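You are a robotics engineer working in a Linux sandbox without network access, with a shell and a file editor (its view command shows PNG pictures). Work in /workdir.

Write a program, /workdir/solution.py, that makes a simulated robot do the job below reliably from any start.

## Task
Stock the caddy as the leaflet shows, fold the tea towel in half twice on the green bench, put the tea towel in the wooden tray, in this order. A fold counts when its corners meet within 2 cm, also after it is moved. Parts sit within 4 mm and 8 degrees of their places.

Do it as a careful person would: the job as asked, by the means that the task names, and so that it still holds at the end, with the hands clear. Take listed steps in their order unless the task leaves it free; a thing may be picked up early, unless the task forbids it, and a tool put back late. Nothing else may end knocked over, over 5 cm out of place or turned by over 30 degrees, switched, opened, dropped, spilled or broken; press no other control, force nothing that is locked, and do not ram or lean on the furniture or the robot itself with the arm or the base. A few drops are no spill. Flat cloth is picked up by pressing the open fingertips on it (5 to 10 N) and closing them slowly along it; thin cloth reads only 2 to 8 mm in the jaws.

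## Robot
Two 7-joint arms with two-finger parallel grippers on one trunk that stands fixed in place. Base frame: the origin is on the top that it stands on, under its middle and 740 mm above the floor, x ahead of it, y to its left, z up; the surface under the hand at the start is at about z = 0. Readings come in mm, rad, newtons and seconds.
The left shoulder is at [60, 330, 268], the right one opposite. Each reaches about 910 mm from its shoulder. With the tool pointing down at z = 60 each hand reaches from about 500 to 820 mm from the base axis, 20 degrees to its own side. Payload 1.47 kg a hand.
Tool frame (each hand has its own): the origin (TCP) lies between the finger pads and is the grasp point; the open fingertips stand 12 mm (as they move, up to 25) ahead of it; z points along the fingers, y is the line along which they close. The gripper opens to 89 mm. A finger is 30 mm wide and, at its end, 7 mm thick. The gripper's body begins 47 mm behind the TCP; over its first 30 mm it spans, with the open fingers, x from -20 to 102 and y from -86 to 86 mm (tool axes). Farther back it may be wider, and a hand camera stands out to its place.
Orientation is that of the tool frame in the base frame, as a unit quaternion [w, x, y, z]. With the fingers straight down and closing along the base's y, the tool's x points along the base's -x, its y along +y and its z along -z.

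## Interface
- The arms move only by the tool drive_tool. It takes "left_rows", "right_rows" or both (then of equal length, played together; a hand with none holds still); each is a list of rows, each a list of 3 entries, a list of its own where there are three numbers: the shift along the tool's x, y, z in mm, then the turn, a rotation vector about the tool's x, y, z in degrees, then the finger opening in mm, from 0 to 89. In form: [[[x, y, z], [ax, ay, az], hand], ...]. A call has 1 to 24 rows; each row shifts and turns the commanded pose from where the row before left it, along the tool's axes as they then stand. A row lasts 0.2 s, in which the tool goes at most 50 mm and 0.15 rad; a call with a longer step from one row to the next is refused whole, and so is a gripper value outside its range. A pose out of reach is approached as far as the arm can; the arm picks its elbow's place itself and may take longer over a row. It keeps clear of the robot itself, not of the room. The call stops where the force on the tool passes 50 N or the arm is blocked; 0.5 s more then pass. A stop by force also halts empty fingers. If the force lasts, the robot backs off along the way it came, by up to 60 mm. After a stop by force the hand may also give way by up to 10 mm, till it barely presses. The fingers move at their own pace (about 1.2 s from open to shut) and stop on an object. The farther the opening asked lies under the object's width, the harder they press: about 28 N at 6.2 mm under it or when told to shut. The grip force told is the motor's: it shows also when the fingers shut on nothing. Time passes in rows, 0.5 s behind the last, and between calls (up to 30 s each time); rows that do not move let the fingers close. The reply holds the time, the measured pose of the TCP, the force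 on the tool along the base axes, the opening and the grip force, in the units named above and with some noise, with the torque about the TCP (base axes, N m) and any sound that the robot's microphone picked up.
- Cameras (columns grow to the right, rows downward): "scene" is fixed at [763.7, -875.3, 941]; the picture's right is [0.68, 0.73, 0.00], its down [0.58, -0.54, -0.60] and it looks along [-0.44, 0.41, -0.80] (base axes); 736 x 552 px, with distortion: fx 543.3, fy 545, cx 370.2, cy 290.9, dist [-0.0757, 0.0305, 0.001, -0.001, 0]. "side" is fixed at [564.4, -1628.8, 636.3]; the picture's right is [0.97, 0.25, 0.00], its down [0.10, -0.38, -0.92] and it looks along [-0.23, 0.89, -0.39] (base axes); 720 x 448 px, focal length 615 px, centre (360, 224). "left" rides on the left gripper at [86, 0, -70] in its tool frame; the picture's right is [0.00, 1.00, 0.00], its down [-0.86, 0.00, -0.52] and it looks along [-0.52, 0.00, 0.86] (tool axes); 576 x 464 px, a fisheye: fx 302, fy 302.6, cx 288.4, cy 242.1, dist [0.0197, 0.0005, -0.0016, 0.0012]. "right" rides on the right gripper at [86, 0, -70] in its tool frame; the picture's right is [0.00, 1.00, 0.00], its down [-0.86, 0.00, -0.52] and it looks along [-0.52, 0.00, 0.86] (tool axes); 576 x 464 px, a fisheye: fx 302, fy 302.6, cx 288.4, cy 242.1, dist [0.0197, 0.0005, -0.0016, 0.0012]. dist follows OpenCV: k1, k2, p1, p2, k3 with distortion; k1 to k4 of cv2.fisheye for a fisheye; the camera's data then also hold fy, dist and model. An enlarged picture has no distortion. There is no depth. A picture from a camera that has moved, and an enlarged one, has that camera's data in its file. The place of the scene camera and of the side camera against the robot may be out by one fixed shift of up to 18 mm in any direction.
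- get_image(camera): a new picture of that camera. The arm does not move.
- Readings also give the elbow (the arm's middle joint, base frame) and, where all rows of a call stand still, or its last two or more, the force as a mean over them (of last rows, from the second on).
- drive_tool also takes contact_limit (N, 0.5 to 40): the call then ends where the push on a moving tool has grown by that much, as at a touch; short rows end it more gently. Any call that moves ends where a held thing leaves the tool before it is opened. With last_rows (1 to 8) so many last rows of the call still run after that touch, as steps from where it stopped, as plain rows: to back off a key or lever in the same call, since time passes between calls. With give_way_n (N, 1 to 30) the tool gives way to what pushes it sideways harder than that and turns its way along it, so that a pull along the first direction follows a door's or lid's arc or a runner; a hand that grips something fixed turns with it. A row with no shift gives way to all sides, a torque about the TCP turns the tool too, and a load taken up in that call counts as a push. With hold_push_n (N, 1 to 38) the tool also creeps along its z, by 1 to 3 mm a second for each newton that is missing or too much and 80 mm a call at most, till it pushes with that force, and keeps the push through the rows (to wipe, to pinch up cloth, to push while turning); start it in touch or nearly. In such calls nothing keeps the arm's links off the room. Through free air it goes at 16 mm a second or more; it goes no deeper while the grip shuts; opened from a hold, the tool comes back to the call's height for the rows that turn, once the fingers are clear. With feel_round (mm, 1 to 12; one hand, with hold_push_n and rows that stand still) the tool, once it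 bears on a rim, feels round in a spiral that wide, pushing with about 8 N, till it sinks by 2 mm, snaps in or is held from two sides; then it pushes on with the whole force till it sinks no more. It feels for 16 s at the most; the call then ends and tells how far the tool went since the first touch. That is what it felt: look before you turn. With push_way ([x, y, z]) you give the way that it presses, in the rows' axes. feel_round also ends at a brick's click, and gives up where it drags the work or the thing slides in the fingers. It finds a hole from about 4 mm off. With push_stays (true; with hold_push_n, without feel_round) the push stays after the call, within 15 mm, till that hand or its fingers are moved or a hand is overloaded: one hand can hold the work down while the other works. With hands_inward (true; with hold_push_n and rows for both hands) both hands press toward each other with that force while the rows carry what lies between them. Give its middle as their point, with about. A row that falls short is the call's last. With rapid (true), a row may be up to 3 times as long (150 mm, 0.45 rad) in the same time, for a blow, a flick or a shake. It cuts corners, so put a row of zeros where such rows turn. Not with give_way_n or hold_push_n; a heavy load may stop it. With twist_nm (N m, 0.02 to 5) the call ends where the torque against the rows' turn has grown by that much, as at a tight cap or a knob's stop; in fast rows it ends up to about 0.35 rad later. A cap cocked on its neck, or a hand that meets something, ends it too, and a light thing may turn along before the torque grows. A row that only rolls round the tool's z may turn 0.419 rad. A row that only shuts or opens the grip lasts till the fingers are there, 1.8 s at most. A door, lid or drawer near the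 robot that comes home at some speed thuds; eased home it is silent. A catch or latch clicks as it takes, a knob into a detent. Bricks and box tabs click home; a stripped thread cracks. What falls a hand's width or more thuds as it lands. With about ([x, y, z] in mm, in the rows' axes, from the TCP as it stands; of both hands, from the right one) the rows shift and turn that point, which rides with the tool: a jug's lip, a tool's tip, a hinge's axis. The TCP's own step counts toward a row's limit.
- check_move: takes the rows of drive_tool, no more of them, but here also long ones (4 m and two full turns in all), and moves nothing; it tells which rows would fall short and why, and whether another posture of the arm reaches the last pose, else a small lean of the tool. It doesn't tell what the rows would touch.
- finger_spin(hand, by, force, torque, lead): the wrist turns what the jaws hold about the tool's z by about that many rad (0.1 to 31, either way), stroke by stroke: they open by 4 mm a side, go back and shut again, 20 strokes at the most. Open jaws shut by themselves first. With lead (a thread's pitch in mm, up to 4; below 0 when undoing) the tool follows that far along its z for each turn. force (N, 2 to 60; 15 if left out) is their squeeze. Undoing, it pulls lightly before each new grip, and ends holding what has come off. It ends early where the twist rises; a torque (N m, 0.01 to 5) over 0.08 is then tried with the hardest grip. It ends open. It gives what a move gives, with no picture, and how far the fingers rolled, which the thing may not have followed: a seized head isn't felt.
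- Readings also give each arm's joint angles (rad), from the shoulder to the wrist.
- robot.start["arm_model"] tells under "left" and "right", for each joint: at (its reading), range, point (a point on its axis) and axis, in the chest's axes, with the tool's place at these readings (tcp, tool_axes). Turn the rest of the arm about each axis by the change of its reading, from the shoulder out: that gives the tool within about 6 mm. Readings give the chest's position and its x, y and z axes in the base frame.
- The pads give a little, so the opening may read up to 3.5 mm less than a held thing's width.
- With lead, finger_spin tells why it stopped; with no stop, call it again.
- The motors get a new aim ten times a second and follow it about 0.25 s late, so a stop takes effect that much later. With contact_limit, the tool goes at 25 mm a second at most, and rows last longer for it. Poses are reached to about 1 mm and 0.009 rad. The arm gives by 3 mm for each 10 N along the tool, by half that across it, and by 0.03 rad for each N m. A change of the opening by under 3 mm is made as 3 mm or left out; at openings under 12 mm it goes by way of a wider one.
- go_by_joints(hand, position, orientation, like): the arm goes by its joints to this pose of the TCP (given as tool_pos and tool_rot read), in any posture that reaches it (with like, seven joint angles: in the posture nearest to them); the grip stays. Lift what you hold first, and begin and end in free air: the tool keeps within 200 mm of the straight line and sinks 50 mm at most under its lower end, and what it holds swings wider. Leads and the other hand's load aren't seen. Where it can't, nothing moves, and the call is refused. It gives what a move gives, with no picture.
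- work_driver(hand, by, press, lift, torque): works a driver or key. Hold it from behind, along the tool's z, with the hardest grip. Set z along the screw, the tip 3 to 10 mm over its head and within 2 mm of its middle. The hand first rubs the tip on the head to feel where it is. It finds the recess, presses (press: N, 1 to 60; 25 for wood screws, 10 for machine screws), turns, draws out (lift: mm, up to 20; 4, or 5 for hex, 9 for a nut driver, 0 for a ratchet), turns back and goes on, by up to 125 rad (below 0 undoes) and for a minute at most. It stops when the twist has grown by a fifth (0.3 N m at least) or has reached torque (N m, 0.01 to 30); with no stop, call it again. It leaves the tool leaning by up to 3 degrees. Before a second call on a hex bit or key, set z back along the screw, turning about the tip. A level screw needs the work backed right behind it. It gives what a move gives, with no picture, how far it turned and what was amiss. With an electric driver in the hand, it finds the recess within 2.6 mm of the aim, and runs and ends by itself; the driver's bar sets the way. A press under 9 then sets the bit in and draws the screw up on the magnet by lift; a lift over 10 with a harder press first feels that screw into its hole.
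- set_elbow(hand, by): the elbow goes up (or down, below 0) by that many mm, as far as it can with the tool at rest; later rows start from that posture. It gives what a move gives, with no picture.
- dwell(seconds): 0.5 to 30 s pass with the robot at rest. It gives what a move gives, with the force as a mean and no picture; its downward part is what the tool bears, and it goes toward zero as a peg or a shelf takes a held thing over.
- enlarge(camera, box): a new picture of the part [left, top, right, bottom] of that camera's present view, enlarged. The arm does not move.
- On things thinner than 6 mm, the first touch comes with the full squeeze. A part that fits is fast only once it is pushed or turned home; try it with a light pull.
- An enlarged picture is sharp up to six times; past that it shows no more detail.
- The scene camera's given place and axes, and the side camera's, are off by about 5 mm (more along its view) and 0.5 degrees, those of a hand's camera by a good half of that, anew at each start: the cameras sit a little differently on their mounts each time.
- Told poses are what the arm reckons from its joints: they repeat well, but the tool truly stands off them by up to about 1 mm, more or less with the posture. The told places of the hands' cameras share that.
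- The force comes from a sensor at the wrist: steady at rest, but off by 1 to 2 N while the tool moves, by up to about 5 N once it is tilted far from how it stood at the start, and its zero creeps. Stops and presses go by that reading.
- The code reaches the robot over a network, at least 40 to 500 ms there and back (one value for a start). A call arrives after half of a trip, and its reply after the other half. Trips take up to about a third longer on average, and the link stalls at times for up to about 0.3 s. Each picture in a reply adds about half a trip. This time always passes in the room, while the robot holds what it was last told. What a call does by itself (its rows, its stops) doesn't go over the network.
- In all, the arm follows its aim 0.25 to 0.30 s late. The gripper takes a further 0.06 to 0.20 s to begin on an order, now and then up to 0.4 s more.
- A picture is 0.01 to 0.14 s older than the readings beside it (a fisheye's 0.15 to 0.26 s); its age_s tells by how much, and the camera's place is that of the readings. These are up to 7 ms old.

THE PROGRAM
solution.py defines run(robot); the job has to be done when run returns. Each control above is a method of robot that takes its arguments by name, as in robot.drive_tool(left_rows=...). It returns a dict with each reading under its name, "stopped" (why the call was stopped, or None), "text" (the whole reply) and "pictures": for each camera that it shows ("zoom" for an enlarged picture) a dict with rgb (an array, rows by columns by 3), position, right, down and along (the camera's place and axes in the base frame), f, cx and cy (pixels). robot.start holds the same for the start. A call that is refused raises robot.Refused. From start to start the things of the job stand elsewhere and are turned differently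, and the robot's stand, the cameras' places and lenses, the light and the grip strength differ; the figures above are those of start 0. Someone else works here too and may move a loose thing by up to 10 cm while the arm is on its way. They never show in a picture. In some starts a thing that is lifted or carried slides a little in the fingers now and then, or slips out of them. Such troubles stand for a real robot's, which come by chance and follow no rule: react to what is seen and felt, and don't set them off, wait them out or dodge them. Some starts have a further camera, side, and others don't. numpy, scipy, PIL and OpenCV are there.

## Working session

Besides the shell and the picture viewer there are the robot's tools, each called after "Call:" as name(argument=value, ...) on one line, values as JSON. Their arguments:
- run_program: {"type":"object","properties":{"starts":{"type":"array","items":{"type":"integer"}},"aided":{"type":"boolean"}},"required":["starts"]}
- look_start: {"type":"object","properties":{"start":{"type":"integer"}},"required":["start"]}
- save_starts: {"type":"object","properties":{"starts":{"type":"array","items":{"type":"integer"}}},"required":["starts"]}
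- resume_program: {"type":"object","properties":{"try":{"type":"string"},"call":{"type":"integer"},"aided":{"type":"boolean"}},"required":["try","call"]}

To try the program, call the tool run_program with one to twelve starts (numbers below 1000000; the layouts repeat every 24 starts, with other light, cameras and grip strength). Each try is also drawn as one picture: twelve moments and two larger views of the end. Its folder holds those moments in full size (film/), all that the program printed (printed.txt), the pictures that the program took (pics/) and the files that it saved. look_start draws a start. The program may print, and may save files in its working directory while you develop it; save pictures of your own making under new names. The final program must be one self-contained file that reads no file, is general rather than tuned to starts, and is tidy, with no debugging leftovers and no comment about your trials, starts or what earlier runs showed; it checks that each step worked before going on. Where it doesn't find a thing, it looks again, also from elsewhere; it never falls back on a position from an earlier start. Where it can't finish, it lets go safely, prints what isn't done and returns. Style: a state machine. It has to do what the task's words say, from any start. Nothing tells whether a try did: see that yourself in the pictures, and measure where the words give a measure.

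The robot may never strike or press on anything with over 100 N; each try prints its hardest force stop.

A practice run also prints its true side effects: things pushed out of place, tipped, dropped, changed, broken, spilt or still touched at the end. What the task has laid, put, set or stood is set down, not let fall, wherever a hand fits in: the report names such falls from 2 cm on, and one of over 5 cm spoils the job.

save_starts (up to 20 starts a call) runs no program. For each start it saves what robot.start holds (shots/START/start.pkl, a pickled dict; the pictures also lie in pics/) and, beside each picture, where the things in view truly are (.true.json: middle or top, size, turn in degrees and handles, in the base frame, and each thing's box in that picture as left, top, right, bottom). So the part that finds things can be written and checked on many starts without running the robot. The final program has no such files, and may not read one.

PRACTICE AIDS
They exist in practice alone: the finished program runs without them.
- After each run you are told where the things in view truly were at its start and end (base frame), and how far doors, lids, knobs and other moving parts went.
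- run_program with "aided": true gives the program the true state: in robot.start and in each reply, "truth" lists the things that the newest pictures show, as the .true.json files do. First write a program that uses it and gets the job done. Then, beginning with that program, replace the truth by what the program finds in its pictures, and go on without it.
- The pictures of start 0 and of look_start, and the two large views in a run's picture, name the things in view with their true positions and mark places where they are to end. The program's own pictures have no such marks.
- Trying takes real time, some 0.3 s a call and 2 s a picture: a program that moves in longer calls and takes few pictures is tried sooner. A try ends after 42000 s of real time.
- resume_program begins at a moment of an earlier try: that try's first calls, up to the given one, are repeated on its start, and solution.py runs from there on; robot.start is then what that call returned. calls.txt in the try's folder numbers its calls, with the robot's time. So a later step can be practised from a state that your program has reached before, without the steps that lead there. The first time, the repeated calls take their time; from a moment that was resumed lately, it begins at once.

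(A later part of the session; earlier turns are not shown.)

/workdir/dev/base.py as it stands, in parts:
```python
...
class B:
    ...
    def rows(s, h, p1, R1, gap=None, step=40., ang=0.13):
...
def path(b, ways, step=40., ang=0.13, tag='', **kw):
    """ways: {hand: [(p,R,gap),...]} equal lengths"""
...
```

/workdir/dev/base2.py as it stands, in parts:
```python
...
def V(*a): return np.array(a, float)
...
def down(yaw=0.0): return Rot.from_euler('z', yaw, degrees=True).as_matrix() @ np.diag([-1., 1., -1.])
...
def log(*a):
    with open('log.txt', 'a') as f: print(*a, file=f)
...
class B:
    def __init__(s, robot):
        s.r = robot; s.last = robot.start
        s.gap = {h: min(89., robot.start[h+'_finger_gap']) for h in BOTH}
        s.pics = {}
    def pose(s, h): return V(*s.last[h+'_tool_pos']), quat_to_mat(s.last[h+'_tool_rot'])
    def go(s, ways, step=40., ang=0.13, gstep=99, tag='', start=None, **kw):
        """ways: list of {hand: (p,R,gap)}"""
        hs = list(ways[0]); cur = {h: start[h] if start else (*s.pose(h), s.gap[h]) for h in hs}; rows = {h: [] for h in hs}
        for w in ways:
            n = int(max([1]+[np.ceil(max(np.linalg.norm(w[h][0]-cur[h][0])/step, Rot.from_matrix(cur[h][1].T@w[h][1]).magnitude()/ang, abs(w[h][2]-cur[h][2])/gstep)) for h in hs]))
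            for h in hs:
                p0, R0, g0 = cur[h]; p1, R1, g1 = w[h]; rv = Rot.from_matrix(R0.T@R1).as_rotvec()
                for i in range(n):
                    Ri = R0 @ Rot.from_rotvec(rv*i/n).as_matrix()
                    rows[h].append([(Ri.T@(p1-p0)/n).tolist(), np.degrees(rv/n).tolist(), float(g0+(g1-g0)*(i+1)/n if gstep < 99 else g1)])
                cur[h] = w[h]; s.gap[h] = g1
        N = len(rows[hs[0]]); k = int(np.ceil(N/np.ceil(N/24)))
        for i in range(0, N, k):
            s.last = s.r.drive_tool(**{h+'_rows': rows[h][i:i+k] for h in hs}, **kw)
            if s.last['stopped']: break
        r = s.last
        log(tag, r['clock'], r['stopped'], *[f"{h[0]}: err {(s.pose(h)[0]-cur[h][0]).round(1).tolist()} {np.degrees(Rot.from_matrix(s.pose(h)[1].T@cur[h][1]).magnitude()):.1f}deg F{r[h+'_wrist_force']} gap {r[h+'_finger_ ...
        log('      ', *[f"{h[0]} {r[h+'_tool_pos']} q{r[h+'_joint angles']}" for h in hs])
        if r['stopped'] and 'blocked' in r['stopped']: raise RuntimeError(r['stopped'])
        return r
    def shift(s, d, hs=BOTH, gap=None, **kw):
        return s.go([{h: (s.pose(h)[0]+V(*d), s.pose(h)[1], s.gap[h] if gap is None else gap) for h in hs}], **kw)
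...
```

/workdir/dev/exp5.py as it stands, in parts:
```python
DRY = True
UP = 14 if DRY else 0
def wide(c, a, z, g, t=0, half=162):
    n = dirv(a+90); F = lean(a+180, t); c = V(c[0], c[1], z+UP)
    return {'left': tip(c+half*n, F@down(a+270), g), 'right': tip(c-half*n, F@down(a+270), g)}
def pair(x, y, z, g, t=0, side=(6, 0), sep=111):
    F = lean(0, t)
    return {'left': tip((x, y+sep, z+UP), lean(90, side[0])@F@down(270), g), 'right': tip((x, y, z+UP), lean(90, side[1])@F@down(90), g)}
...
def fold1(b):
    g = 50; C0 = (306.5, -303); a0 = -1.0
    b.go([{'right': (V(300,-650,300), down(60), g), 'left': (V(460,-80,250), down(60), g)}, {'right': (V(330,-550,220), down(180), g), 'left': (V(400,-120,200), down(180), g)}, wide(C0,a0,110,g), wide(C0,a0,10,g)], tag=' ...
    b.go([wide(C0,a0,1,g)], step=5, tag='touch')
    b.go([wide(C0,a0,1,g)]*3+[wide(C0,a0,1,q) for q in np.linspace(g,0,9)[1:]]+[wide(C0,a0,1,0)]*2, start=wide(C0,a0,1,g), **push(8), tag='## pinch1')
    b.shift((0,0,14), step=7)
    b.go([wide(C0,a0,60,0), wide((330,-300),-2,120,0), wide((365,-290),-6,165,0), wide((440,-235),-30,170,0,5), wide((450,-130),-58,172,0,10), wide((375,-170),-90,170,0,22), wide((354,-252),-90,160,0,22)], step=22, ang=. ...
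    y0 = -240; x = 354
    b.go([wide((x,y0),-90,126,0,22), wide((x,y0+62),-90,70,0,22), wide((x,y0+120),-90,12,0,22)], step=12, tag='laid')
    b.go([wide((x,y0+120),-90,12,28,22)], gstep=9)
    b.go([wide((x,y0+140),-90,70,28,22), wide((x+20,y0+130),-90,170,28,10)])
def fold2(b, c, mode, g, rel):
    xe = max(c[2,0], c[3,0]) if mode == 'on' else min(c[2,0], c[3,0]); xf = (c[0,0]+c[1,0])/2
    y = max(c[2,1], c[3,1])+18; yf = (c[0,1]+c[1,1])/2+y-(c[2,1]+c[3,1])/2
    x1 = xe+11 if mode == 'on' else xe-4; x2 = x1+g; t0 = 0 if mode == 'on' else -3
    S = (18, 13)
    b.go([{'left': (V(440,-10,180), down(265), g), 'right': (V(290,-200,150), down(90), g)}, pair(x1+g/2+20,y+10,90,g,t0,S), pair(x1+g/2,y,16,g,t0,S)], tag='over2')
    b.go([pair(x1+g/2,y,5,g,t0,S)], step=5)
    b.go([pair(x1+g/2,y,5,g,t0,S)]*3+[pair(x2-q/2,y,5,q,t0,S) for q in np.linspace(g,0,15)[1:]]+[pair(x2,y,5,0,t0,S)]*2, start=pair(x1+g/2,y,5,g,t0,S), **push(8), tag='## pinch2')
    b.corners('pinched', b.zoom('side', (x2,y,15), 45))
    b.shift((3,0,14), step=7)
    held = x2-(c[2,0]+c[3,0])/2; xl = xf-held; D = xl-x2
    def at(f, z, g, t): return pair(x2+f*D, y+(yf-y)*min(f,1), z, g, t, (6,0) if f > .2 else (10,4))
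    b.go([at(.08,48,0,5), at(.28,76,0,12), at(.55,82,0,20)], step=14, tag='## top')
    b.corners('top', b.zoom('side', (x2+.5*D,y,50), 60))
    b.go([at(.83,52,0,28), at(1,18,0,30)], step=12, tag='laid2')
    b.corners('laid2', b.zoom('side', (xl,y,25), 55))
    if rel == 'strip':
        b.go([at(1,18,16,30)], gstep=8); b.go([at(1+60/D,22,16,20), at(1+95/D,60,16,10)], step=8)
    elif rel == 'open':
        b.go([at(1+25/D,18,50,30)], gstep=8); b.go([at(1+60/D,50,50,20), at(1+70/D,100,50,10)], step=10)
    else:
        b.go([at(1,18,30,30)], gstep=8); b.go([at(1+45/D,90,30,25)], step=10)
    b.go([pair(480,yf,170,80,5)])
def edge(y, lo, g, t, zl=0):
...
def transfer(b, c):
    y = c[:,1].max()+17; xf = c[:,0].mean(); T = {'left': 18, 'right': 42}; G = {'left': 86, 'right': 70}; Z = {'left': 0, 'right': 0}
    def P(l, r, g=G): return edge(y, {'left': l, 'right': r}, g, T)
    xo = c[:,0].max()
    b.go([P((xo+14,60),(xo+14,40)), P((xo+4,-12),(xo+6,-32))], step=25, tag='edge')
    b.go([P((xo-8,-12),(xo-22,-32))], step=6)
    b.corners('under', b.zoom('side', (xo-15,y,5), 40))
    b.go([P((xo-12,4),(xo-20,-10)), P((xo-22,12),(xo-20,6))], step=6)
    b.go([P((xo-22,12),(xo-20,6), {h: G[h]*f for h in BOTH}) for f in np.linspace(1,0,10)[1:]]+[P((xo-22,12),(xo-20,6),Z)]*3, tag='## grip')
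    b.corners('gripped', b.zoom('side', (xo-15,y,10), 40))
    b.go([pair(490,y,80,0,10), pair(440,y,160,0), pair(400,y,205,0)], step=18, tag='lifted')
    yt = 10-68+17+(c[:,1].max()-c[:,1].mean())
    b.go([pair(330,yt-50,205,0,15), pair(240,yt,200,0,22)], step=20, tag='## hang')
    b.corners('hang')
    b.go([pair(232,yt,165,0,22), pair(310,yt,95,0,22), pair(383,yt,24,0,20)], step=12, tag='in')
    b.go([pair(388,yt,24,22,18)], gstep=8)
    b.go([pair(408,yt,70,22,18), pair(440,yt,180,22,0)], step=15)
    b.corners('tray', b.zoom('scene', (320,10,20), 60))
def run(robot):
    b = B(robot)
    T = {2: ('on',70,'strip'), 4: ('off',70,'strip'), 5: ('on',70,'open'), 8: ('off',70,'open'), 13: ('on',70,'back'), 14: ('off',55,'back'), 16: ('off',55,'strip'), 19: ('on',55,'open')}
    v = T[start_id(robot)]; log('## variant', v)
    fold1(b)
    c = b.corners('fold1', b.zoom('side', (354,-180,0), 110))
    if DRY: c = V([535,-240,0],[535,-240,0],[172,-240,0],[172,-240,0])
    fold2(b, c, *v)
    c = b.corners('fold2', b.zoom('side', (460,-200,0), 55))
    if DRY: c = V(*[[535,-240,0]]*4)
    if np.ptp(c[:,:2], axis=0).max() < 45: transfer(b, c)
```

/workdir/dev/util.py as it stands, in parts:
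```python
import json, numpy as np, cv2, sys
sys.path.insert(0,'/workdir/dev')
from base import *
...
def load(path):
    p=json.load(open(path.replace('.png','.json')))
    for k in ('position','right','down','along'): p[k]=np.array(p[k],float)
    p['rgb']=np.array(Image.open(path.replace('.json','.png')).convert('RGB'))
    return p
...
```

```bash
cd /workdir
cat > dev/kin.py <<'E'
import numpy as np, cv2
def rod(v): return cv2.Rodrigues(np.asarray(v, float))[0]
class Kin:
    def __init__(s, start, h):
        m=start['arm_model'][h]; c=np.array(start['chest position'])
        s.q0=np.array(m['at']); s.rng=np.array(m['range']); s.pt=np.array(m['point'])+c; s.ax=np.array(m['axis']); s.ax/=np.linalg.norm(s.ax,axis=1)[:,None]
        s.tcp=np.array(m['tcp'])+c; s.R=np.array(m['tool_axes']).T
    def fk(s,q):
        R=np.eye(3); t=np.zeros(3); P=[];A=[]
        for i in range(7):
            P.append(R@s.pt[i]+t); A.append(R@s.ax[i])
            Ri=rod(s.ax[i]*(q[i]-s.q0[i]))
            t=t+R@(s.pt[i]-Ri@s.pt[i]); R=R@Ri
        return R@s.tcp+t,R@s.R,np.array(P),np.array(A)
    def jac(s,p1,P,A): return np.vstack([np.cross(A,p1-P).T/300,A.T])
    def ik(s,p,R,q,n=60):
        q=np.array(q,float)
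        for k in range(n):
            p1,R1,P,A=s.fk(q)
            e=np.r_[(p-p1)/300,cv2.Rodrigues(R@R1.T)[0].ravel()]
            if np.abs(e).max()<1e-3: return q,True
            J=s.jac(p1,P,A)
            e*=min(1,.2/np.linalg.norm(e))
            q=np.clip(q+J.T@np.linalg.solve(J@J.T+1e-3*np.eye(6),e),s.rng[:,0],s.rng[:,1])
        return q,False
    def elbow(s,q,by):
        p,R,P,A=s.fk(q); z0=P[3,2]
        for k in range(100):
            p1,R1,P,A=s.fk(q); n=np.linalg.svd(s.jac(p1,P,A))[2][-1]
            c=[s.ik(p,R,np.clip(q+d*.04*n,s.rng[:,0],s.rng[:,1])) for d in(1,-1)]
            c=[(np.sign(by)*s.fk(x)[2][3,2],x) for x,ok in c if ok]; z,x=max(c,key=lambda t:t[0])
            if z<=np.sign(by)*P[3,2]+.02 or abs(P[3,2]-z0)>=abs(by): break
            q=x
        return q
E
cat > dev/mock.py <<'E'
"""offline kinematic check: python3 dev/mock.py [start]  (runs solution.py on a mock robot)"""
import sys, pickle, numpy as np, os
sys.path.insert(0,'/workdir/dev')
from kin import Kin, rod
from scipy.spatial.transform import Rotation as Rot
H = ('left','right')
def segd(a,b,c,d):
    t=np.linspace(0,1,12)[:,None]; return np.linalg.norm((a+(b-a)*t)[:,None]-(c+(d-c)*t)[None],axis=2).min()
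class Mock:
    class Refused(Exception): pass
    def __init__(s, k):
        s.start = pickle.load(open(f'/workdir/shots/{k}/start.pkl','rb')); s.st = dict(s.start); s.n = 0; s.t = 0
        s.K = {h: Kin(s.start, h) for h in H}; s.q = {h: np.array(s.start[h+'_joint angles']) for h in H}
        s.P = {h: list(s.K[h].fk(s.q[h])[:2]) for h in H}
    def reply(s):
        for h in H:
            s.st[h+'_tool_pos'] = s.P[h][0].round(1).tolist(); s.st[h+'_tool_rot'] = np.roll(Rot.from_matrix(s.P[h][1]).as_quat(),1).tolist(); s.st[h+'_joint angles'] = s.q[h].round(2).tolist()
        s.st['stopped'] = None; s.st['clock'] = round(s.t,1)
        return dict(s.st)
    def set_elbow(s, hand, by):
        s.n += 1; s.q[hand] = s.K[hand].elbow(s.q[hand], by); return s.reply()
    def drive_tool(s, left_rows=None, right_rows=None, **kw):
        s.n += 1; rows = {'left': left_rows, 'right': right_rows}; N = len(left_rows or right_rows); bad = {}; assert N <= 24
        for i in range(N):
            A = {}
            for h in H:
                ok = True
                if rows[h]:
                    d, a, g = rows[h][i]; p, R = s.P[h]; assert np.linalg.norm(d) <= 50 and np.radians(np.linalg.norm(a)) <= .42 and 0 <= g <= 89
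                    s.P[h] = [p+R@d, R@rod(np.radians(a))]; s.st[h+'_finger_gap'] = g
                    s.q[h], ok = s.K[h].ik(*s.P[h], s.q[h])
                p, R, P, _ = s.K[h].fk(s.q[h]); A[h] = P; q = s.q[h]; m = np.minimum(q-s.K[h].rng[:,0], s.K[h].rng[:,1]-q); d = np.linalg.norm(P[5]-P[0])
                pole = min(segd(P[k], P[k+1], np.array([30,0,100.]), np.array([-140,0,650.])) for k in (1,3))
                for name, v, ok in (('reach', np.linalg.norm(p-s.P[h][0]), ok), ('far', d, d < 638), ('limit j%d' % (m.argmin()+1), 100*m.min(), m.min() > .03), ('elbowx', P[2:4,0].min(), P[2:4,0].min() > -128), ('elbowy', P[2:4,1].max(), P[2:4,1].max() < 410), ('pole', pole, pole > 95)):
                    if not ok: bad.setdefault((h, name), []).append((i, round(v), s.P[h][0].round().astype(int).tolist()))
            L, R = A['left'], A['right']; W = {h: s.P[h][0]-247*s.P[h][1][:,2] for h in H}
            m = min(segd(L[3],L[4],R[3],R[4]), segd(L[3],L[4],W['right'],s.P['right'][0]), segd(R[3],R[4],W['left'],s.P['left'][0]))
            if m < 100: bad.setdefault('arms', []).append((i, round(m)))
        s.t += .2*N+.8
        for k, v in bad.items(): print('call', s.n, k, 'rows', v[0][0], '-', v[-1][0], 'of', N, 'min', min(v, key=lambda x: x[1])[1:], 'max', max(v, key=lambda x: x[1])[1:])
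        return s.reply()
    def get_image(s, **k): return dict(s.st, truth=[])
    enlarge = get_image
if __name__ == '__main__':
    os.chdir('/workdir/tmp'); open('log.txt','w')
    src = open('/workdir/solution.py').read().replace('DRY = False', 'DRY = True').replace('UP = 14 if DRY', 'UP = 0 if DRY'); g = {}; exec(src, g)
    m = Mock(int(sys.argv[1]) if sys.argv[1:] else 2); g['run'](m); print('calls', m.n, 'time', m.t)
E
python3 - <<'E'
s=open('/workdir/dev/exp5.py').read()
s=s.replace("wide((450,-130),-58,172,0,10), wide((375,-170),-90,170,0,22), wide((354,-252),-90,160,0,22)], step=22, ang=.08, tag='hang')","wide((470,-140),-52,172,0,10)], step=22, ang=.08, tag='hang0')\n    b.elbow('right')\n    b.go([wide((430,-120),-75,172,0,18), wide((375,-170),-90,170,0,22), wide((354,-252),-90,150,0,22)], step=22, ang=.08, tag='hang')")
open('/workdir/dev/exp5.py','w').write(s)
s=open('/workdir/dev/base2.py').read()
s=s.replace("    def shift","""    def elbow(s, h, by=150):
        s.last = s.r.set_elbow(hand=h, by=by); log('elbow', s.last['clock'], s.last['stopped'], s.last[h+'_joint angles'], s.last[h+'_tool_pos'])
    def shift""")
open('/workdir/dev/base2.py','w').write(s)
E
cat dev/base2.py dev/exp5.py > solution.py; python3 dev/mock.py; grep -A1 -E 'hang|elbow|laid ' tmp/log.txt | cut -c1-200 | grep -v err
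```

```text
call 6 ('right', 'elbowx') rows 18 - 22 of 23 min (-138, [342, -256, 196]) max (-129, [350, -315, 195])
call 8 ('right', 'elbowx') rows 13 - 14 of 15 min (-142, [192, -243, 173]) max (-129, [197, -222, 178])
call 9 ('right', 'elbowx') rows 0 - 2 of 17 min (-138, [192, -239, 165]) max (-129, [192, -231, 149])
call 12 ('right', 'elbowx') rows 8 - 18 of 21 min (-145, [255, -205, 122]) max (-129, [266, -171, 164])
call 26 ('left', 'elbowy') rows 12 - 13 of 14 min (421, [264, 64, 223]) max (434, [249, 72, 222])
call 27 ('left', 'elbowy') rows 0 - 3 of 21 min (418, [250, 72, 180]) max (432, [246, 72, 211])
calls 29 time 84.2
       l [595.0, -37.0, 196.0] q[0.83, 0.53, -0.32, 1.48, 0.26, 1.0, 1.1] r [339.8, -236.4, 196.0] q[-0.24, -0.77, 0.62, 2.7, 0.3, 1.05, -0.55]
elbow 21.0 None [0.45, -0.62, -0.01, 2.7, -0.21, 1.03, -0.12] [339.8, -236.4, 196.0]
       l [516.0, -242.8, 172.6] q[0.87, 0.78, -0.06, 1.17, 0.37, 0.93, 0.65] r [192.0, -242.9, 172.6] q[0.55, -0.94, 0.35, 2.88, -0.0, 1.43, 0.73]
       l [516.0, -110.9, 34.6] q[0.69, 0.67, 0.03, 1.76, 0.56, 0.52, 0.25] r [192.0, -110.9, 34.6] q[0.4, -0.03, 0.75, 2.7, -0.18, 0.82, 1.29]
--
       l [249.1, 72.3, 222.5] q[1.25, -0.38, -0.48, 2.4, 0.18, 1.28, 2.29] r [249.1, -41.0, 222.6] q[-0.14, -0.32, 0.86, 2.25, 0.48, 1.45, 2.09]
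```

```bash
cd /workdir && python3 - <<'E'
s=open('/workdir/dev/exp5.py').read()
i=s.index("    b.go([wide(C0,a0,60,0)"); j=s.index("    y0 = -240")
s=s[:i]+"""    b.go([wide(C0,a0,60,0), wide((335,-300),-2,110,0), wide((400,-285),-14,135,0), wide((445,-240),-30,135,0,3), wide((465,-205),-46,135,0,8)], step=22, ang=.08, tag='hang0')
    b.elbow('right')
    b.go([wide((435,-160),-66,135,0,15), wide((392,-150),-80,135,0,20)], step=22, ang=.08, tag='hang1')
    b.elbow('right')
    b.go([wide((354,-248),-90,135,0,22)], step=22, ang=.08, tag='hang')
"""+s[j:]
s=s.replace("wide((x,y0),-90,126,0,22)","wide((x,y0),-90,122,0,22)")
s=s.replace("wide((x+20,y0+130),-90,170,28,10)])","wide((x+60,y0+130),-90,100,28,10)])")
s=s.replace("{'left': (V(440,-10,180), down(265), g), 'right': (V(290,-200,150), down(90), g)}, pair(x1+g/2+20,y+10,90,g,t0,S)","{'left': (V(440,0,130), down(265), g), 'right': (V(290,-200,100), down(90), g)}, pair(x1+g/2+20,y+10,60,g,t0,S)")
s=s.replace("    b.go([pair(330,yt-50,205,0,15), pair(240,yt,200,0,22)], step=20, tag='## hang')","    b.go([pair(330,yt-20,195,0,15)], step=20)\n    b.elbow('left')\n    b.go([pair(240,yt,185,0,25)], step=20, tag='## hang')").replace("pair(400,y,205,0)","pair(400,y,195,0)").replace("pair(232,yt,165,0,22)","pair(232,yt,160,0,25)")
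open('/workdir/dev/exp5.py','w').write(s)
E
cat dev/base2.py dev/exp5.py > solution.py; python3 dev/mock.py; for k in 4 5 8 13 14 16 19; do python3 dev/mock.py $k; done
```

```text
call 8 ('right', 'elbowx') rows 1 - 6 of 10 min (-134, [305, -252, 159]) max (-128, [326, -283, 159])
calls 33 time 84.8
call 8 ('right', 'elbowx') rows 1 - 7 of 10 min (-135, [305, -252, 159]) max (-129, [326, -283, 159])
call 14 ('right', 'limit j4') rows 21 - 21 of 22 min (1, [202, -218, 34]) max (1, [202, -218, 34])
call 15 ('right', 'limit j4') rows 0 - 2 of 3 min (1, [202, -218, 30]) max (1, [202, -218, 30])
call 16 ('right', 'limit j4') rows 0 - 5 of 19 min (1, [202, -218, 23]) max (3, [209, -217, 26])
calls 33 time 85.4
call 8 ('right', 'elbowx') rows 1 - 7 of 10 min (-135, [305, -252, 159]) max (-129, [326, -283, 159])
calls 33 time 84.60000000000001
call 8 ('right', 'elbowx') rows 1 - 7 of 10 min (-135, [305, -252, 159]) max (-129, [326, -283, 159])
call 14 ('right', 'limit j4') rows 21 - 21 of 22 min (1, [202, -218, 34]) max (1, [202, -218, 34])
call 15 ('right', 'limit j4') rows 0 - 2 of 3 min (1, [202, -218, 30]) max (1, [202, -218, 30])
call 16 ('right', 'limit j4') rows 0 - 5 of 19 min (1, [202, -218, 23]) max (3, [209, -217, 26])
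calls 33 time 85.4
call 8 ('right', 'elbowx') rows 1 - 6 of 10 min (-134, [305, -252, 159]) max (-128, [326, -283, 159])
calls 33 time 83.8
call 8 ('right', 'elbowx') rows 1 - 7 of 10 min (-135, [305, -252, 159]) max (-129, [326, -283, 159])
call 14 ('right', 'limit j4') rows 21 - 21 of 22 min (0, [194, -217, 37]) max (0, [194, -217, 37])
call 15 ('right', 'reach') rows 0 - 2 of 3 min (1, [194, -217, 33]) max (3, [194, -217, 26])
call 15 ('right', 'limit j4') rows 0 - 2 of 3 min (0, [194, -217, 33]) max (0, [194, -217, 33])
call 16 ('right', 'reach') rows 0 - 2 of 19 min (3, [194, -217, 26]) max (3, [194, -217, 26])
call 16 ('right', 'limit j4') rows 0 - 10 of 19 min (0, [194, -217, 26]) max (3, [208, -216, 29])
call 21 ('left', 'far') rows 4 - 8 of 9 min (639, [520, -109, 80]) max (649, [539, -109, 112])
call 21 ('left', 'reach') rows 8 - 8 of 9 min (0, [539, -109, 112]) max (0, [539, -109, 112])
call 22 ('left', 'reach') rows 0 - 2 of 3 min (102, [520, -109, 136]) max (256, [481, -109, 185])
call 22 ('left', 'limit j4') rows 0 - 2 of 3 min (0, [520, -109, 136]) max (0, [520, -109, 136])
call 23 ('left', 'reach') rows 0 - 7 of 8 min (204, [512, -111, 85]) max (274, [502, -111, 13])
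call 23 ('left', 'limit j4') rows 0 - 7 of 8 min (0, [487, -110, 165]) max (0, [487, -110, 165])
call 24 ('left', 'reach') rows 0 - 4 of 5 min (266, [490, -111, 13]) max (273, [500, -111, 13])
call 24 ('left', 'limit j2') rows 0 - 4 of 5 min (0, [500, -111, 13]) max (0, [500, -111, 13])
call 25 ('left', 'reach') rows 0 - 6 of 7 min (268, [489, -111, 17]) max (272, [486, -111, 29])
call 25 ('left', 'limit j2') rows 0 - 6 of 7 min (0, [489, -111, 17]) max (0, [489, -111, 17])
call 26 ('left', 'reach') rows 0 - 11 of 12 min (225, [521, -110, 35]) max (274, [482, -110, 39])
call 26 ('left', 'limit j2') rows 0 - 0 of 12 min (0, [482, -110, 39]) max (0, [482, -110, 39])
call 26 ('left', 'limit j4') rows 1 - 11 of 12 min (0, [487, -110, 40]) max (0, [487, -110, 40])
call 27 ('left', 'reach') rows 0 - 13 of 14 min (249, [400, -109, 219]) max (280, [485, -109, 117])
call 27 ('left', 'limit j4') rows 0 - 13 of 14 min (0, [515, -110, 49]) max (0, [515, -110, 49])
call 28 ('left', 'reach') rows 0 - 8 of 9 min (167, [336, 52, 218]) max (241, [393, -91, 219])
call 28 ('left', 'limit j4') rows 0 - 5 of 9 min (0, [393, -91, 219]) max (0, [393, -91, 219])
call 28 ('left', 'limit j2') rows 6 - 8 of 9 min (0, [350, 16, 219]) max (0, [350, 16, 219])
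call 30 ('left', 'reach') rows 0 - 4 of 5 min (144, [285, 64, 212]) max (858, [250, 72, 207])
call 30 ('left', 'limit j2') rows 0 - 3 of 5 min (0, [319, 56, 216]) max (0, [319, 56, 216])
call 30 ('left', 'limit j1') rows 4 - 4 of 5 min (0, [250, 72, 207]) max (0, [250, 72, 207])
call 30 ('left', 'elbowx') rows 4 - 4 of 5 min (-224, [250, 72, 207]) max (-224, [250, 72, 207])
call 31 ('left', 'reach') rows 0 - 20 of 21 min (111, [294, 72, 139]) max (1060, [248, 72, 199])
call 31 ('left', 'limit j1') rows 0 - 0 of 21 min (0, [248, 72, 199]) max (0, [248, 72, 199])
call 31 ('left', 'elbowx') rows 0 - 0 of 21 min (-198, [248, 72, 199]) max (-198, [248, 72, 199])
call 31 ('left', 'limit j2') rows 1 - 20 of 21 min (0, [245, 72, 190]) max (0, [245, 72, 190])
call 31 ('left', 'elbowy') rows 16 - 20 of 21 min (442, [359, 72, 78]) max (586, [383, 72, 55])
call 32 ('left', 'reach') rows 0 - 2 of 3 min (120, [396, 72, 48]) max (982, [393, 72, 47])
call 32 ('left', 'limit j4') rows 0 - 0 of 3 min (0, [393, 72, 47]) max (0, [393, 72, 47])
call 32 ('left', 'limit j2') rows 1 - 2 of 3 min (0, [394, 72, 47]) max (0, [394, 72, 47])
call 33 ('left', 'reach') rows 0 - 11 of 12 min (136, [401, 72, 59]) max (828, [440, 73, 205])
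call 33 ('left', 'limit j2') rows 0 - 11 of 12 min (0, [401, 72, 59]) max (0, [401, 72, 59])
call 33 ('left', 'elbowy') rows 5 - 11 of 12 min (416, [422, 73, 121]) max (589, [437, 73, 191])
calls 33 time 84.60000000000001
call 8 ('right', 'elbowx') rows 1 - 6 of 10 min (-134, [305, -252, 159]) max (-128, [326, -283, 159])
call 14 ('right', 'limit j4') rows 21 - 21 of 22 min (0, [194, -217, 37]) max (0, [194, -217, 37])
call 15 ('right', 'reach') rows 0 - 2 of 3 min (1, [194, -217, 33]) max (2, [194, -217, 30])
call 15 ('right', 'limit j4') rows 0 - 2 of 3 min (0, [194, -217, 33]) max (0, [194, -217, 33])
call 16 ('right', 'reach') rows 0 - 2 of 19 min (2, [194, -217, 26]) max (2, [194, -217, 26])
call 16 ('right', 'limit j4') rows 0 - 9 of 19 min (0, [194, -217, 26]) max (3, [208, -216, 29])
calls 33 time 85.60000000000001
call 8 ('right', 'elbowx') rows 1 - 7 of 10 min (-134, [305, -252, 159]) max (-129, [326, -283, 159])
calls 33 time 85.2
```

```bash
cd /workdir && python3 - <<'E'
s=open('/workdir/dev/exp5.py').read()
s=s.replace("wide((465,-205),-46,135,0,8)], step","wide((465,-205),-46,135,0,8), wide((472,-155),-60,135,0,14)], step")
s=s.replace("wide((435,-160),-66,135,0,15), wide((392,-150),-80,135,0,20)","wide((410,-135),-80,135,0,20)")
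s=s.replace("wide((354,-248)","wide((364,-248)").replace("x = 354","x = 364").replace("[535,-240,0]","[545,-240,0]").replace("[172,-240,0]","[182,-240,0]")
s=s.replace("pair(x1+g/2,y,5,g,t0,S)","pair(x1+g/2,y,9,g,t0,S)").replace("pair(x2-q/2,y,5,q","pair(x2-q/2,y,9,q").replace("pair(x2,y,5,0","pair(x2,y,9,0").replace("pair(x1+g/2,y,16,","pair(x1+g/2,y,22,")
s=s.replace("at(1+60/D,22,16,20), at(1+95/D,60,16,10)","at(1+50/D,22,16,14), at(1+85/D,50,16,0)").replace("at(1+25/D,18,50,30)]","at(1+25/D,20,50,24)]").replace("at(1+60/D,50,50,20), at(1+70/D,100,50,10)","at(1+55/D,50,50,10), at(1+65/D,90,50,0)").replace("at(1+45/D,90,30,25)","at(1+35/D,80,30,15)").replace("at(.83,52,0,28), at(1,18,0,30)","at(.83,52,0,26), at(1,18,0,27)").replace("at(1,18,16,30)","at(1,18,16,27)").replace("at(1,18,30,30)","at(1,18,30,27)")
s=s.replace("pair(480,yf,170,80,5)","pair(480,yf,130,80,0)").replace("T = {'left': 18, 'right': 42}","T = {'left': 15, 'right': 42}")
s=s.replace("DRY = True","DRY = False")
open('/workdir/dev/exp5.py','w').write(s)
E
cat dev/base2.py dev/exp5.py > solution.py; for k in 2 5 14 16; do python3 dev/mock.py $k | head -8; done
```

```text
call 6 ('right', 'elbowx') rows 21 - 23 of 24 min (-135, [333, -252, 159]) max (-132, [337, -273, 159])
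calls 33 time 84.60000000000001
call 6 ('right', 'elbowx') rows 20 - 23 of 24 min (-137, [333, -252, 159]) max (-129, [342, -294, 159])
calls 33 time 85.0
call 6 ('right', 'elbowx') rows 21 - 23 of 24 min (-131, [333, -252, 159]) max (-129, [329, -231, 159])
call 14 ('right', 'limit j4') rows 21 - 21 of 22 min (2, [204, -217, 43]) max (2, [204, -217, 43])
call 15 ('right', 'limit j4') rows 0 - 2 of 3 min (2, [204, -217, 39]) max (2, [204, -217, 39])
call 16 ('right', 'limit j4') rows 0 - 4 of 19 min (2, [204, -217, 30]) max (3, [208, -217, 31])
calls 33 time 85.0
call 6 ('right', 'elbowx') rows 20 - 23 of 24 min (-138, [329, -231, 159]) max (-129, [342, -294, 159])
call 14 ('right', 'limit j4') rows 21 - 21 of 22 min (2, [204, -217, 43]) max (2, [204, -217, 43])
call 15 ('right', 'limit j4') rows 0 - 2 of 3 min (2, [204, -217, 39]) max (2, [204, -217, 39])
call 16 ('right', 'limit j4') rows 0 - 4 of 19 min (2, [204, -217, 30]) max (3, [208, -217, 31])
calls 33 time 85.60000000000001
```

Call:
run_program(starts=[2,4,5,8,13,14], aided=true)

```text
start 2: the program ran to its end; ended at 59 s after 27 calls; force stops 0; side effects: none; picture: runs/012_start2/film.png
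truly, at the start (base frame, mm): paint caddy middle [162.0, -681.0, 23.0], turned 90.0 degrees; rinsing beaker middle [330.0, -733.0, 35.0], turned 93.0 degrees; purple paint bottle middle [425.0, -835.0, 50.0], turned 171.0 degrees; orange paint bottle middle [474.0, -712.0, 50.0], turned -174.0 degrees; black paint bottle middle [265.0, -722.0, 50.0], turned -157.0 degrees; stubby brush middle [402.0, -619.0, 22.0], turned 110.0 degrees; stubby brush middle [388.0, -580.0, 22.0], turned 110.0 degrees; stubby brush middle [374.0, -540.0, 22.0], turned 110.0 degrees; tea towel middle [300.0, -306.0, 1.0], its own corners [[449.0, -121.0, 1.0], [166.0, -119.0, 1.0], [157.0, -482.0, 1.0], [440.0, -485.0, 1.0]], 100% lying open; green bench top [170.0, -280.0, 0.0], turned 90.0 degrees; towel tray top [320.0, 10.0, 5.0], turned 90.0 degrees; leaflet middle [-25.0, -631.0, 133.0], turned 86.0 degrees; wooden tray middle [320.0, 10.0, 15.0], turned 90.0 degrees; brush rest middle [397.0, -577.0, 12.0], turned 110.0 degrees
truly, at the end (base frame, mm): paint caddy middle [162.0, -681.0, 23.0], turned 90.0 degrees; rinsing beaker middle [330.0, -733.0, 35.0], turned 93.0 degrees; purple paint bottle middle [425.0, -835.0, 50.0], turned 171.0 degrees; orange paint bottle middle [474.0, -712.0, 50.0], turned -174.0 degrees; black paint bottle middle [265.0, -722.0, 50.0], turned -157.0 degrees; stubby brush middle [402.0, -619.0, 22.0], turned 110.0 degrees; stubby brush middle [388.0, -580.0, 22.0], turned 110.0 degrees; stubby brush middle [374.0, -540.0, 22.0], turned 110.0 degrees; tea towel middle [451.0, -175.0, 3.0], its own corners [[543.0, -245.0, -29.0], [538.0, -240.0, -29.0], [450.0, -239.0, 9.0], [450.0, -240.0, 11.0]], 25% lying open; green bench top [170.0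, -280.0, 0.0], turned 90.0 degrees; towel tray top [320.0, 12.0, 5.0], turned 89.0 degrees; wooden tray middle [320.0, 12.0, 15.0], turned 89.0 degrees; brush rest middle [397.0, -577.0, 12.0], turned 110.0 degrees

start 4: the program ran to its end; ended at 69 s after 27 calls; force stops 0; side effects: none; picture: runs/012_start4/film.png
truly, at the start (base frame, mm): paint caddy middle [155.0, -664.0, 23.0], turned 78.0 degrees; rinsing beaker middle [307.0, -774.0, 35.0], turned 100.0 degrees; purple paint bottle middle [331.0, -856.0, 50.0], turned -142.0 degrees; orange paint bottle middle [398.0, -725.0, 50.0], turned -159.0 degrees; black paint bottle middle [317.0, -693.0, 50.0], turned 168.0 degrees; stubby brush middle [431.0, -611.0, 22.0], turned 112.0 degrees; stubby brush middle [416.0, -572.0, 22.0], turned 112.0 degrees; stubby brush middle [401.0, -533.0, 22.0], turned 112.0 degrees; tea towel middle [300.0, -306.0, 1.0], its own corners [[449.0, -121.0, 1.0], [166.0, -119.0, 1.0], [157.0, -482.0, 1.0], [441.0, -484.0, 1.0]], 100% lying open; green bench top [170.0, -280.0, 0.0], turned 90.0 degrees; towel tray top [320.0, 10.0, 5.0], turned 90.0 degrees; leaflet middle [-37.0, -630.0, 133.0], turned 90.0 degrees; wooden tray middle [320.0, 10.0, 15.0], turned 90.0 degrees
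truly, at the end (base frame, mm): paint caddy middle [155.0, -664.0, 23.0], turned 78.0 degrees; rinsing beaker middle [307.0, -774.0, 35.0], turned 100.0 degrees; purple paint bottle middle [331.0, -856.0, 50.0], turned -142.0 degrees; orange paint bottle middle [398.0, -725.0, 50.0], turned -159.0 degrees; black paint bottle middle [317.0, -693.0, 50.0], turned 168.0 degrees; stubby brush middle [431.0, -611.0, 22.0], turned 112.0 degrees; stubby brush middle [416.0, -572.0, 22.0], turned 112.0 degrees; stubby brush middle [401.0, -533.0, 22.0], turned 112.0 degrees; tea towel middle [453.0, -174.0, 5.0], its own corners [[545.0, -242.0, -25.0], [541.0, -238.0, -24.0], [477.0, -238.0, 6.0], [480.0, -240.0, 7.0]], 26% lying open; green bench top [170.0, -280.0, 0.0], turned 90.0 degrees; towel tray top [320.0, 11.0, 5.0], turned 90.0 degrees; wooden tray middle [320.0, 11.0, 15.0], turned 90.0 degrees; brush rest middle [426.0, -569.0, 12.0], turned 112.0 degrees

start 5: the program ran to its end; ended at 61 s after 27 calls; force stops 0; side effects: none; picture: runs/012_start5/film.png
truly, at the start (base frame, mm): paint caddy middle [169.0, -615.0, 23.0], turned 91.0 degrees; rinsing beaker middle [196.0, -850.0, 35.0], turned 82.0 degrees; purple paint bottle middle [465.0, -760.0, 50.0], turned -170.0 degrees; orange paint bottle middle [393.0, -692.0, 50.0], turned 168.0 degrees; black paint bottle middle [335.0, -712.0, 50.0], turned 172.0 degrees; stubby brush middle [430.0, -621.0, 22.0], turned 82.0 degrees; stubby brush middle [436.0, -580.0, 22.0], turned 82.0 degrees; stubby brush middle [442.0, -538.0, 22.0], turned 82.0 degrees; tea towel middle [300.0, -306.0, 1.0], its own corners [[449.0, -121.0, 1.0], [166.0, -119.0, 1.0], [157.0,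 -482.0, 1.0], [440.0, -485.0, 1.0]], 100% lying open; green bench top [170.0, -280.0, 0.0], turned 90.0 degrees; towel tray top [320.0, 10.0, 5.0], turned 90.0 degrees; leaflet middle [-44.0, -644.0, 133.0], turned 95.0 degrees; wooden tray middle [320.0, 10.0, 15.0], turned 90.0 degrees
truly, at the end (base frame, mm): paint caddy middle [169.0, -615.0, 23.0], turned 91.0 degrees; rinsing beaker middle [196.0, -850.0, 35.0], turned 82.0 degrees; purple paint bottle middle [465.0, -760.0, 50.0], turned -170.0 degrees; orange paint bottle middle [393.0, -692.0, 50.0], turned 168.0 degrees; black paint bottle middle [335.0, -712.0, 50.0], turned 172.0 degrees; stubby brush middle [430.0, -621.0, 22.0], turned 82.0 degrees; stubby brush middle [436.0, -580.0, 22.0], turned 82.0 degrees; stubby brush middle [442.0, -538.0, 22.0], turned 82.0 degrees; tea towel middle [448.0, -174.0, 4.0], its own corners [[546.0, -237.0, -20.0], [542.0, -233.0, -19.0], [446.0, -233.0, 9.0], [445.0, -236.0, 12.0]], 26% lying open; green bench top [170.0, -280.0, 0.0], turned 90.0 degrees; towel tray top [320.0, 11.0, 5.0], turned 90.0 degrees; wooden tray middle [320.0, 11.0, 15.0], turned 90.0 degrees; brush rest middle [446.0, -582.0, 12.0], turned 82.0 degrees

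start 8: the program crashed; ended at 38 s after 10 calls; force stops 0; side effects: drying towel is still touched; picture: runs/012_start8/film.png
truly, at the start (base frame, mm): paint caddy middle [135.0, -666.0, 23.0], turned 89.0 degrees; rinsing beaker middle [273.0, -841.0, 35.0], turned 100.0 degrees; purple paint bottle middle [371.0, -847.0, 50.0], turned -162.0 degrees; orange paint bottle middle [477.0, -713.0, 50.0], turned -169.0 degrees; black paint bottle middle [267.0, -733.0, 50.0], turned -160.0 degrees; stubby brush middle [357.0, -630.0, 22.0], turned 94.0 degrees; stubby brush middle [354.0, -589.0, 22.0], turned 94.0 degrees; stubby brush middle [352.0, -547.0, 22.0], turned 94.0 degrees; tea towel middle [300.0, -306.0, 1.0], its own corners [[449.0, -121.0, 1.0], [166.0, -119.0, 1.0], [157.0, -482.0, 1.0], [440.0, -485.0, 1.0]], 100% lying open; green bench top [170.0, -280.0, 0.0], turned 90.0 degrees; towel tray top [320.0, 10.0, 5.0], turned 90.0 degrees; leaflet middle [-57.0, -667.0, 133.0], turned 88.0 degrees; wooden tray middle [320.0, 10.0, 15.0], turned 90.0 degrees
truly, at the end (base frame, mm): paint caddy middle [135.0, -666.0, 23.0], turned 89.0 degrees; rinsing beaker middle [273.0, -841.0, 35.0], turned 100.0 degrees; purple paint bottle middle [371.0, -847.0, 50.0], turned -162.0 degrees; orange paint bottle middle [477.0, -713.0, 50.0], turned -169.0 degrees; black paint bottle middle [267.0, -733.0, 50.0], turned -160.0 degrees; stubby brush middle [357.0, -630.0, 22.0], turned 94.0 degrees; stubby brush middle [354.0, -589.0, 22.0], turned 94.0 degrees; stubby brush middle [352.0, -547.0, 22.0], turned 94.0 degrees; tea towel middle [361.0, -252.0, 79.0], its own corners [[549.0, -254.0, 16.0], [546.0, -247.0,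 11.0], [183.0, -247.0, 10.0], [186.0, -263.0, 15.0]], 13% lying open; green bench top [170.0, -280.0, 0.0], turned 90.0 degrees; towel tray top [320.0, 10.0, 5.0], turned 90.0 degrees; wooden tray middle [320.0, 10.0, 15.0], turned 90.0 degrees; brush rest middle [364.0, -588.0, 12.0], turned 94.0 degrees
Traceback (most recent call last):
  File "solution.py", line 151, in run
    fold1(b)
    ~~~~~^^^
  File "solution.py", line 92, in fold1
    b.go([wide((364,-248),-90,135,0,22)], step=22, ang=.08, tag='hang')
    ~~~~^^^^^^^^^^^^^^^^^^^^^^^^^^^^^^^^^^^^^^^^^^^^^^^^^^^^^^^^^^^^^^^
  File "solution.py", line 51, in go
    if r['stopped'] and 'blocked' in r['stopped']: raise RuntimeError(r['stopped'])
                                                   ^^^^^^^^^^^^^^^^^^^^^^^^^^^^^^^^
RuntimeError: stopped in row 7 (right hand): the arm was blocked (upper arm on something outside); the commanded pose is now the measured one

start 13: the program ran to its end; ended at 72 s after 27 calls; force stops 0; side effects: none; picture: runs/012_start13/film.png
truly, at the start (base frame, mm): paint caddy middle [226.0, -684.0, 23.0], turned 94.0 degrees; rinsing beaker middle [336.0, -772.0, 35.0], turned 97.0 degrees; purple paint bottle middle [461.0, -800.0, 50.0], turned 158.0 degrees; orange paint bottle middle [388.0, -683.0, 50.0], turned 170.0 degrees; black paint bottle middle [334.0, -698.0, 50.0], turned -171.0 degrees; stubby brush middle [422.0, -604.0, 22.0], turned 95.0 degrees; stubby brush middle [418.0, -562.0, 22.0], turned 95.0 degrees; stubby brush middle [415.0, -520.0, 22.0], turned 95.0 degrees; tea towel middle [300.0, -306.0, 1.0], its own corners [[449.0, -121.0, 1.0], [166.0, -119.0, 1.0], [157.0, -482.0, 1.0], [441.0, -484.0, 1.0]], 100%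 lying open; green bench top [170.0, -280.0, 0.0], turned 90.0 degrees; towel tray top [320.0, 10.0, 5.0], turned 90.0 degrees; leaflet middle [28.0, -632.0, 133.0], turned 85.0 degrees; wooden tray middle [320.0, 10.0, 15.0], turned 90.0 degrees
truly, at the end (base frame, mm): paint caddy middle [226.0, -684.0, 23.0], turned 94.0 degrees; rinsing beaker middle [336.0, -772.0, 35.0], turned 97.0 degrees; purple paint bottle middle [461.0, -800.0, 50.0], turned 158.0 degrees; orange paint bottle middle [388.0, -683.0, 50.0], turned 170.0 degrees; black paint bottle middle [334.0, -698.0, 50.0], turned -171.0 degrees; stubby brush middle [422.0, -604.0, 22.0], turned 95.0 degrees; stubby brush middle [418.0, -562.0, 22.0], turned 95.0 degrees; stubby brush middle [415.0, -520.0, 22.0], turned 95.0 degrees; tea towel middle [447.0, -171.0, 6.0], its own corners [[544.0, -239.0, -5.0], [541.0, -235.0, -6.0], [447.0, -235.0, 8.0], [443.0, -239.0, 9.0]], 25% lying open; green bench top [170.0, -280.0, 0.0], turned 90.0 degrees; towel tray top [320.0, 11.0, 5.0], turned 90.0 degrees; wooden tray middle [320.0, 11.0, 15.0], turned 90.0 degrees; brush rest middle [428.0, -562.0, 12.0], turned 95.0 degrees

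start 14: the program ran to its end; ended at 88 s after 42 calls; force stops 0; side effects: none; picture: runs/012_start14/film.png
truly, at the start (base frame, mm): paint caddy middle [169.0, -638.0, 23.0], turned 72.0 degrees; rinsing beaker middle [205.0, -842.0, 35.0], turned 52.0 degrees; purple paint bottle middle [400.0, -802.0, 50.0], turned 161.0 degrees; orange paint bottle middle [447.0, -728.0, 50.0], turned -178.0 degrees; black paint bottle middle [311.0, -707.0, 50.0], turned 155.0 degrees; stubby brush middle [382.0, -618.0, 22.0], turned 68.0 degrees; stubby brush middle [398.0, -579.0, 22.0], turned 68.0 degrees; stubby brush middle [414.0, -540.0, 22.0], turned 68.0 degrees; tea towel middle [300.0, -306.0, 1.0], its own corners [[449.0, -121.0, 1.0], [166.0, -119.0, 1.0], [157.0, -482.0, 1.0], [441.0, -484.0, 1.0]], 100% lying open; green bench top [170.0, -280.0, 0.0], turned 90.0 degrees; towel tray top [320.0, 10.0, 5.0], turned 90.0 degrees; leaflet middle [-52.0, -625.0, 133.0], turned 90.0 degrees; wooden tray middle [320.0, 10.0, 15.0], turned 90.0 degrees
truly, at the end (base frame, mm): paint caddy middle [169.0, -638.0, 23.0], turned 72.0 degrees; rinsing beaker middle [205.0, -842.0, 35.0], turned 52.0 degrees; purple paint bottle middle [400.0, -802.0, 50.0], turned 161.0 degrees; orange paint bottle middle [447.0, -728.0, 50.0], turned -178.0 degrees; black paint bottle middle [311.0, -707.0, 50.0], turned 155.0 degrees; stubby brush middle [382.0, -618.0, 22.0], turned 68.0 degrees; stubby brush middle [398.0, -579.0, 22.0], turned 68.0 degrees; stubby brush middle [414.0, -540.0, 22.0], turned 68.0 degrees; tea towel middle [324.0, 10.0, 10.0], its own corners [[421.0, -58.0, 8.0], [418.0, -53.0, 6.0], [383.0, -59.0, 19.0],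 [410.0, -55.0, 11.0]], 26% lying open; green bench top [170.0, -280.0, 0.0], turned 90.0 degrees; towel tray top [320.0, 11.0, 5.0], turned 90.0 degrees; wooden tray middle [320.0, 11.0, 15.0], turned 90.0 degrees
```

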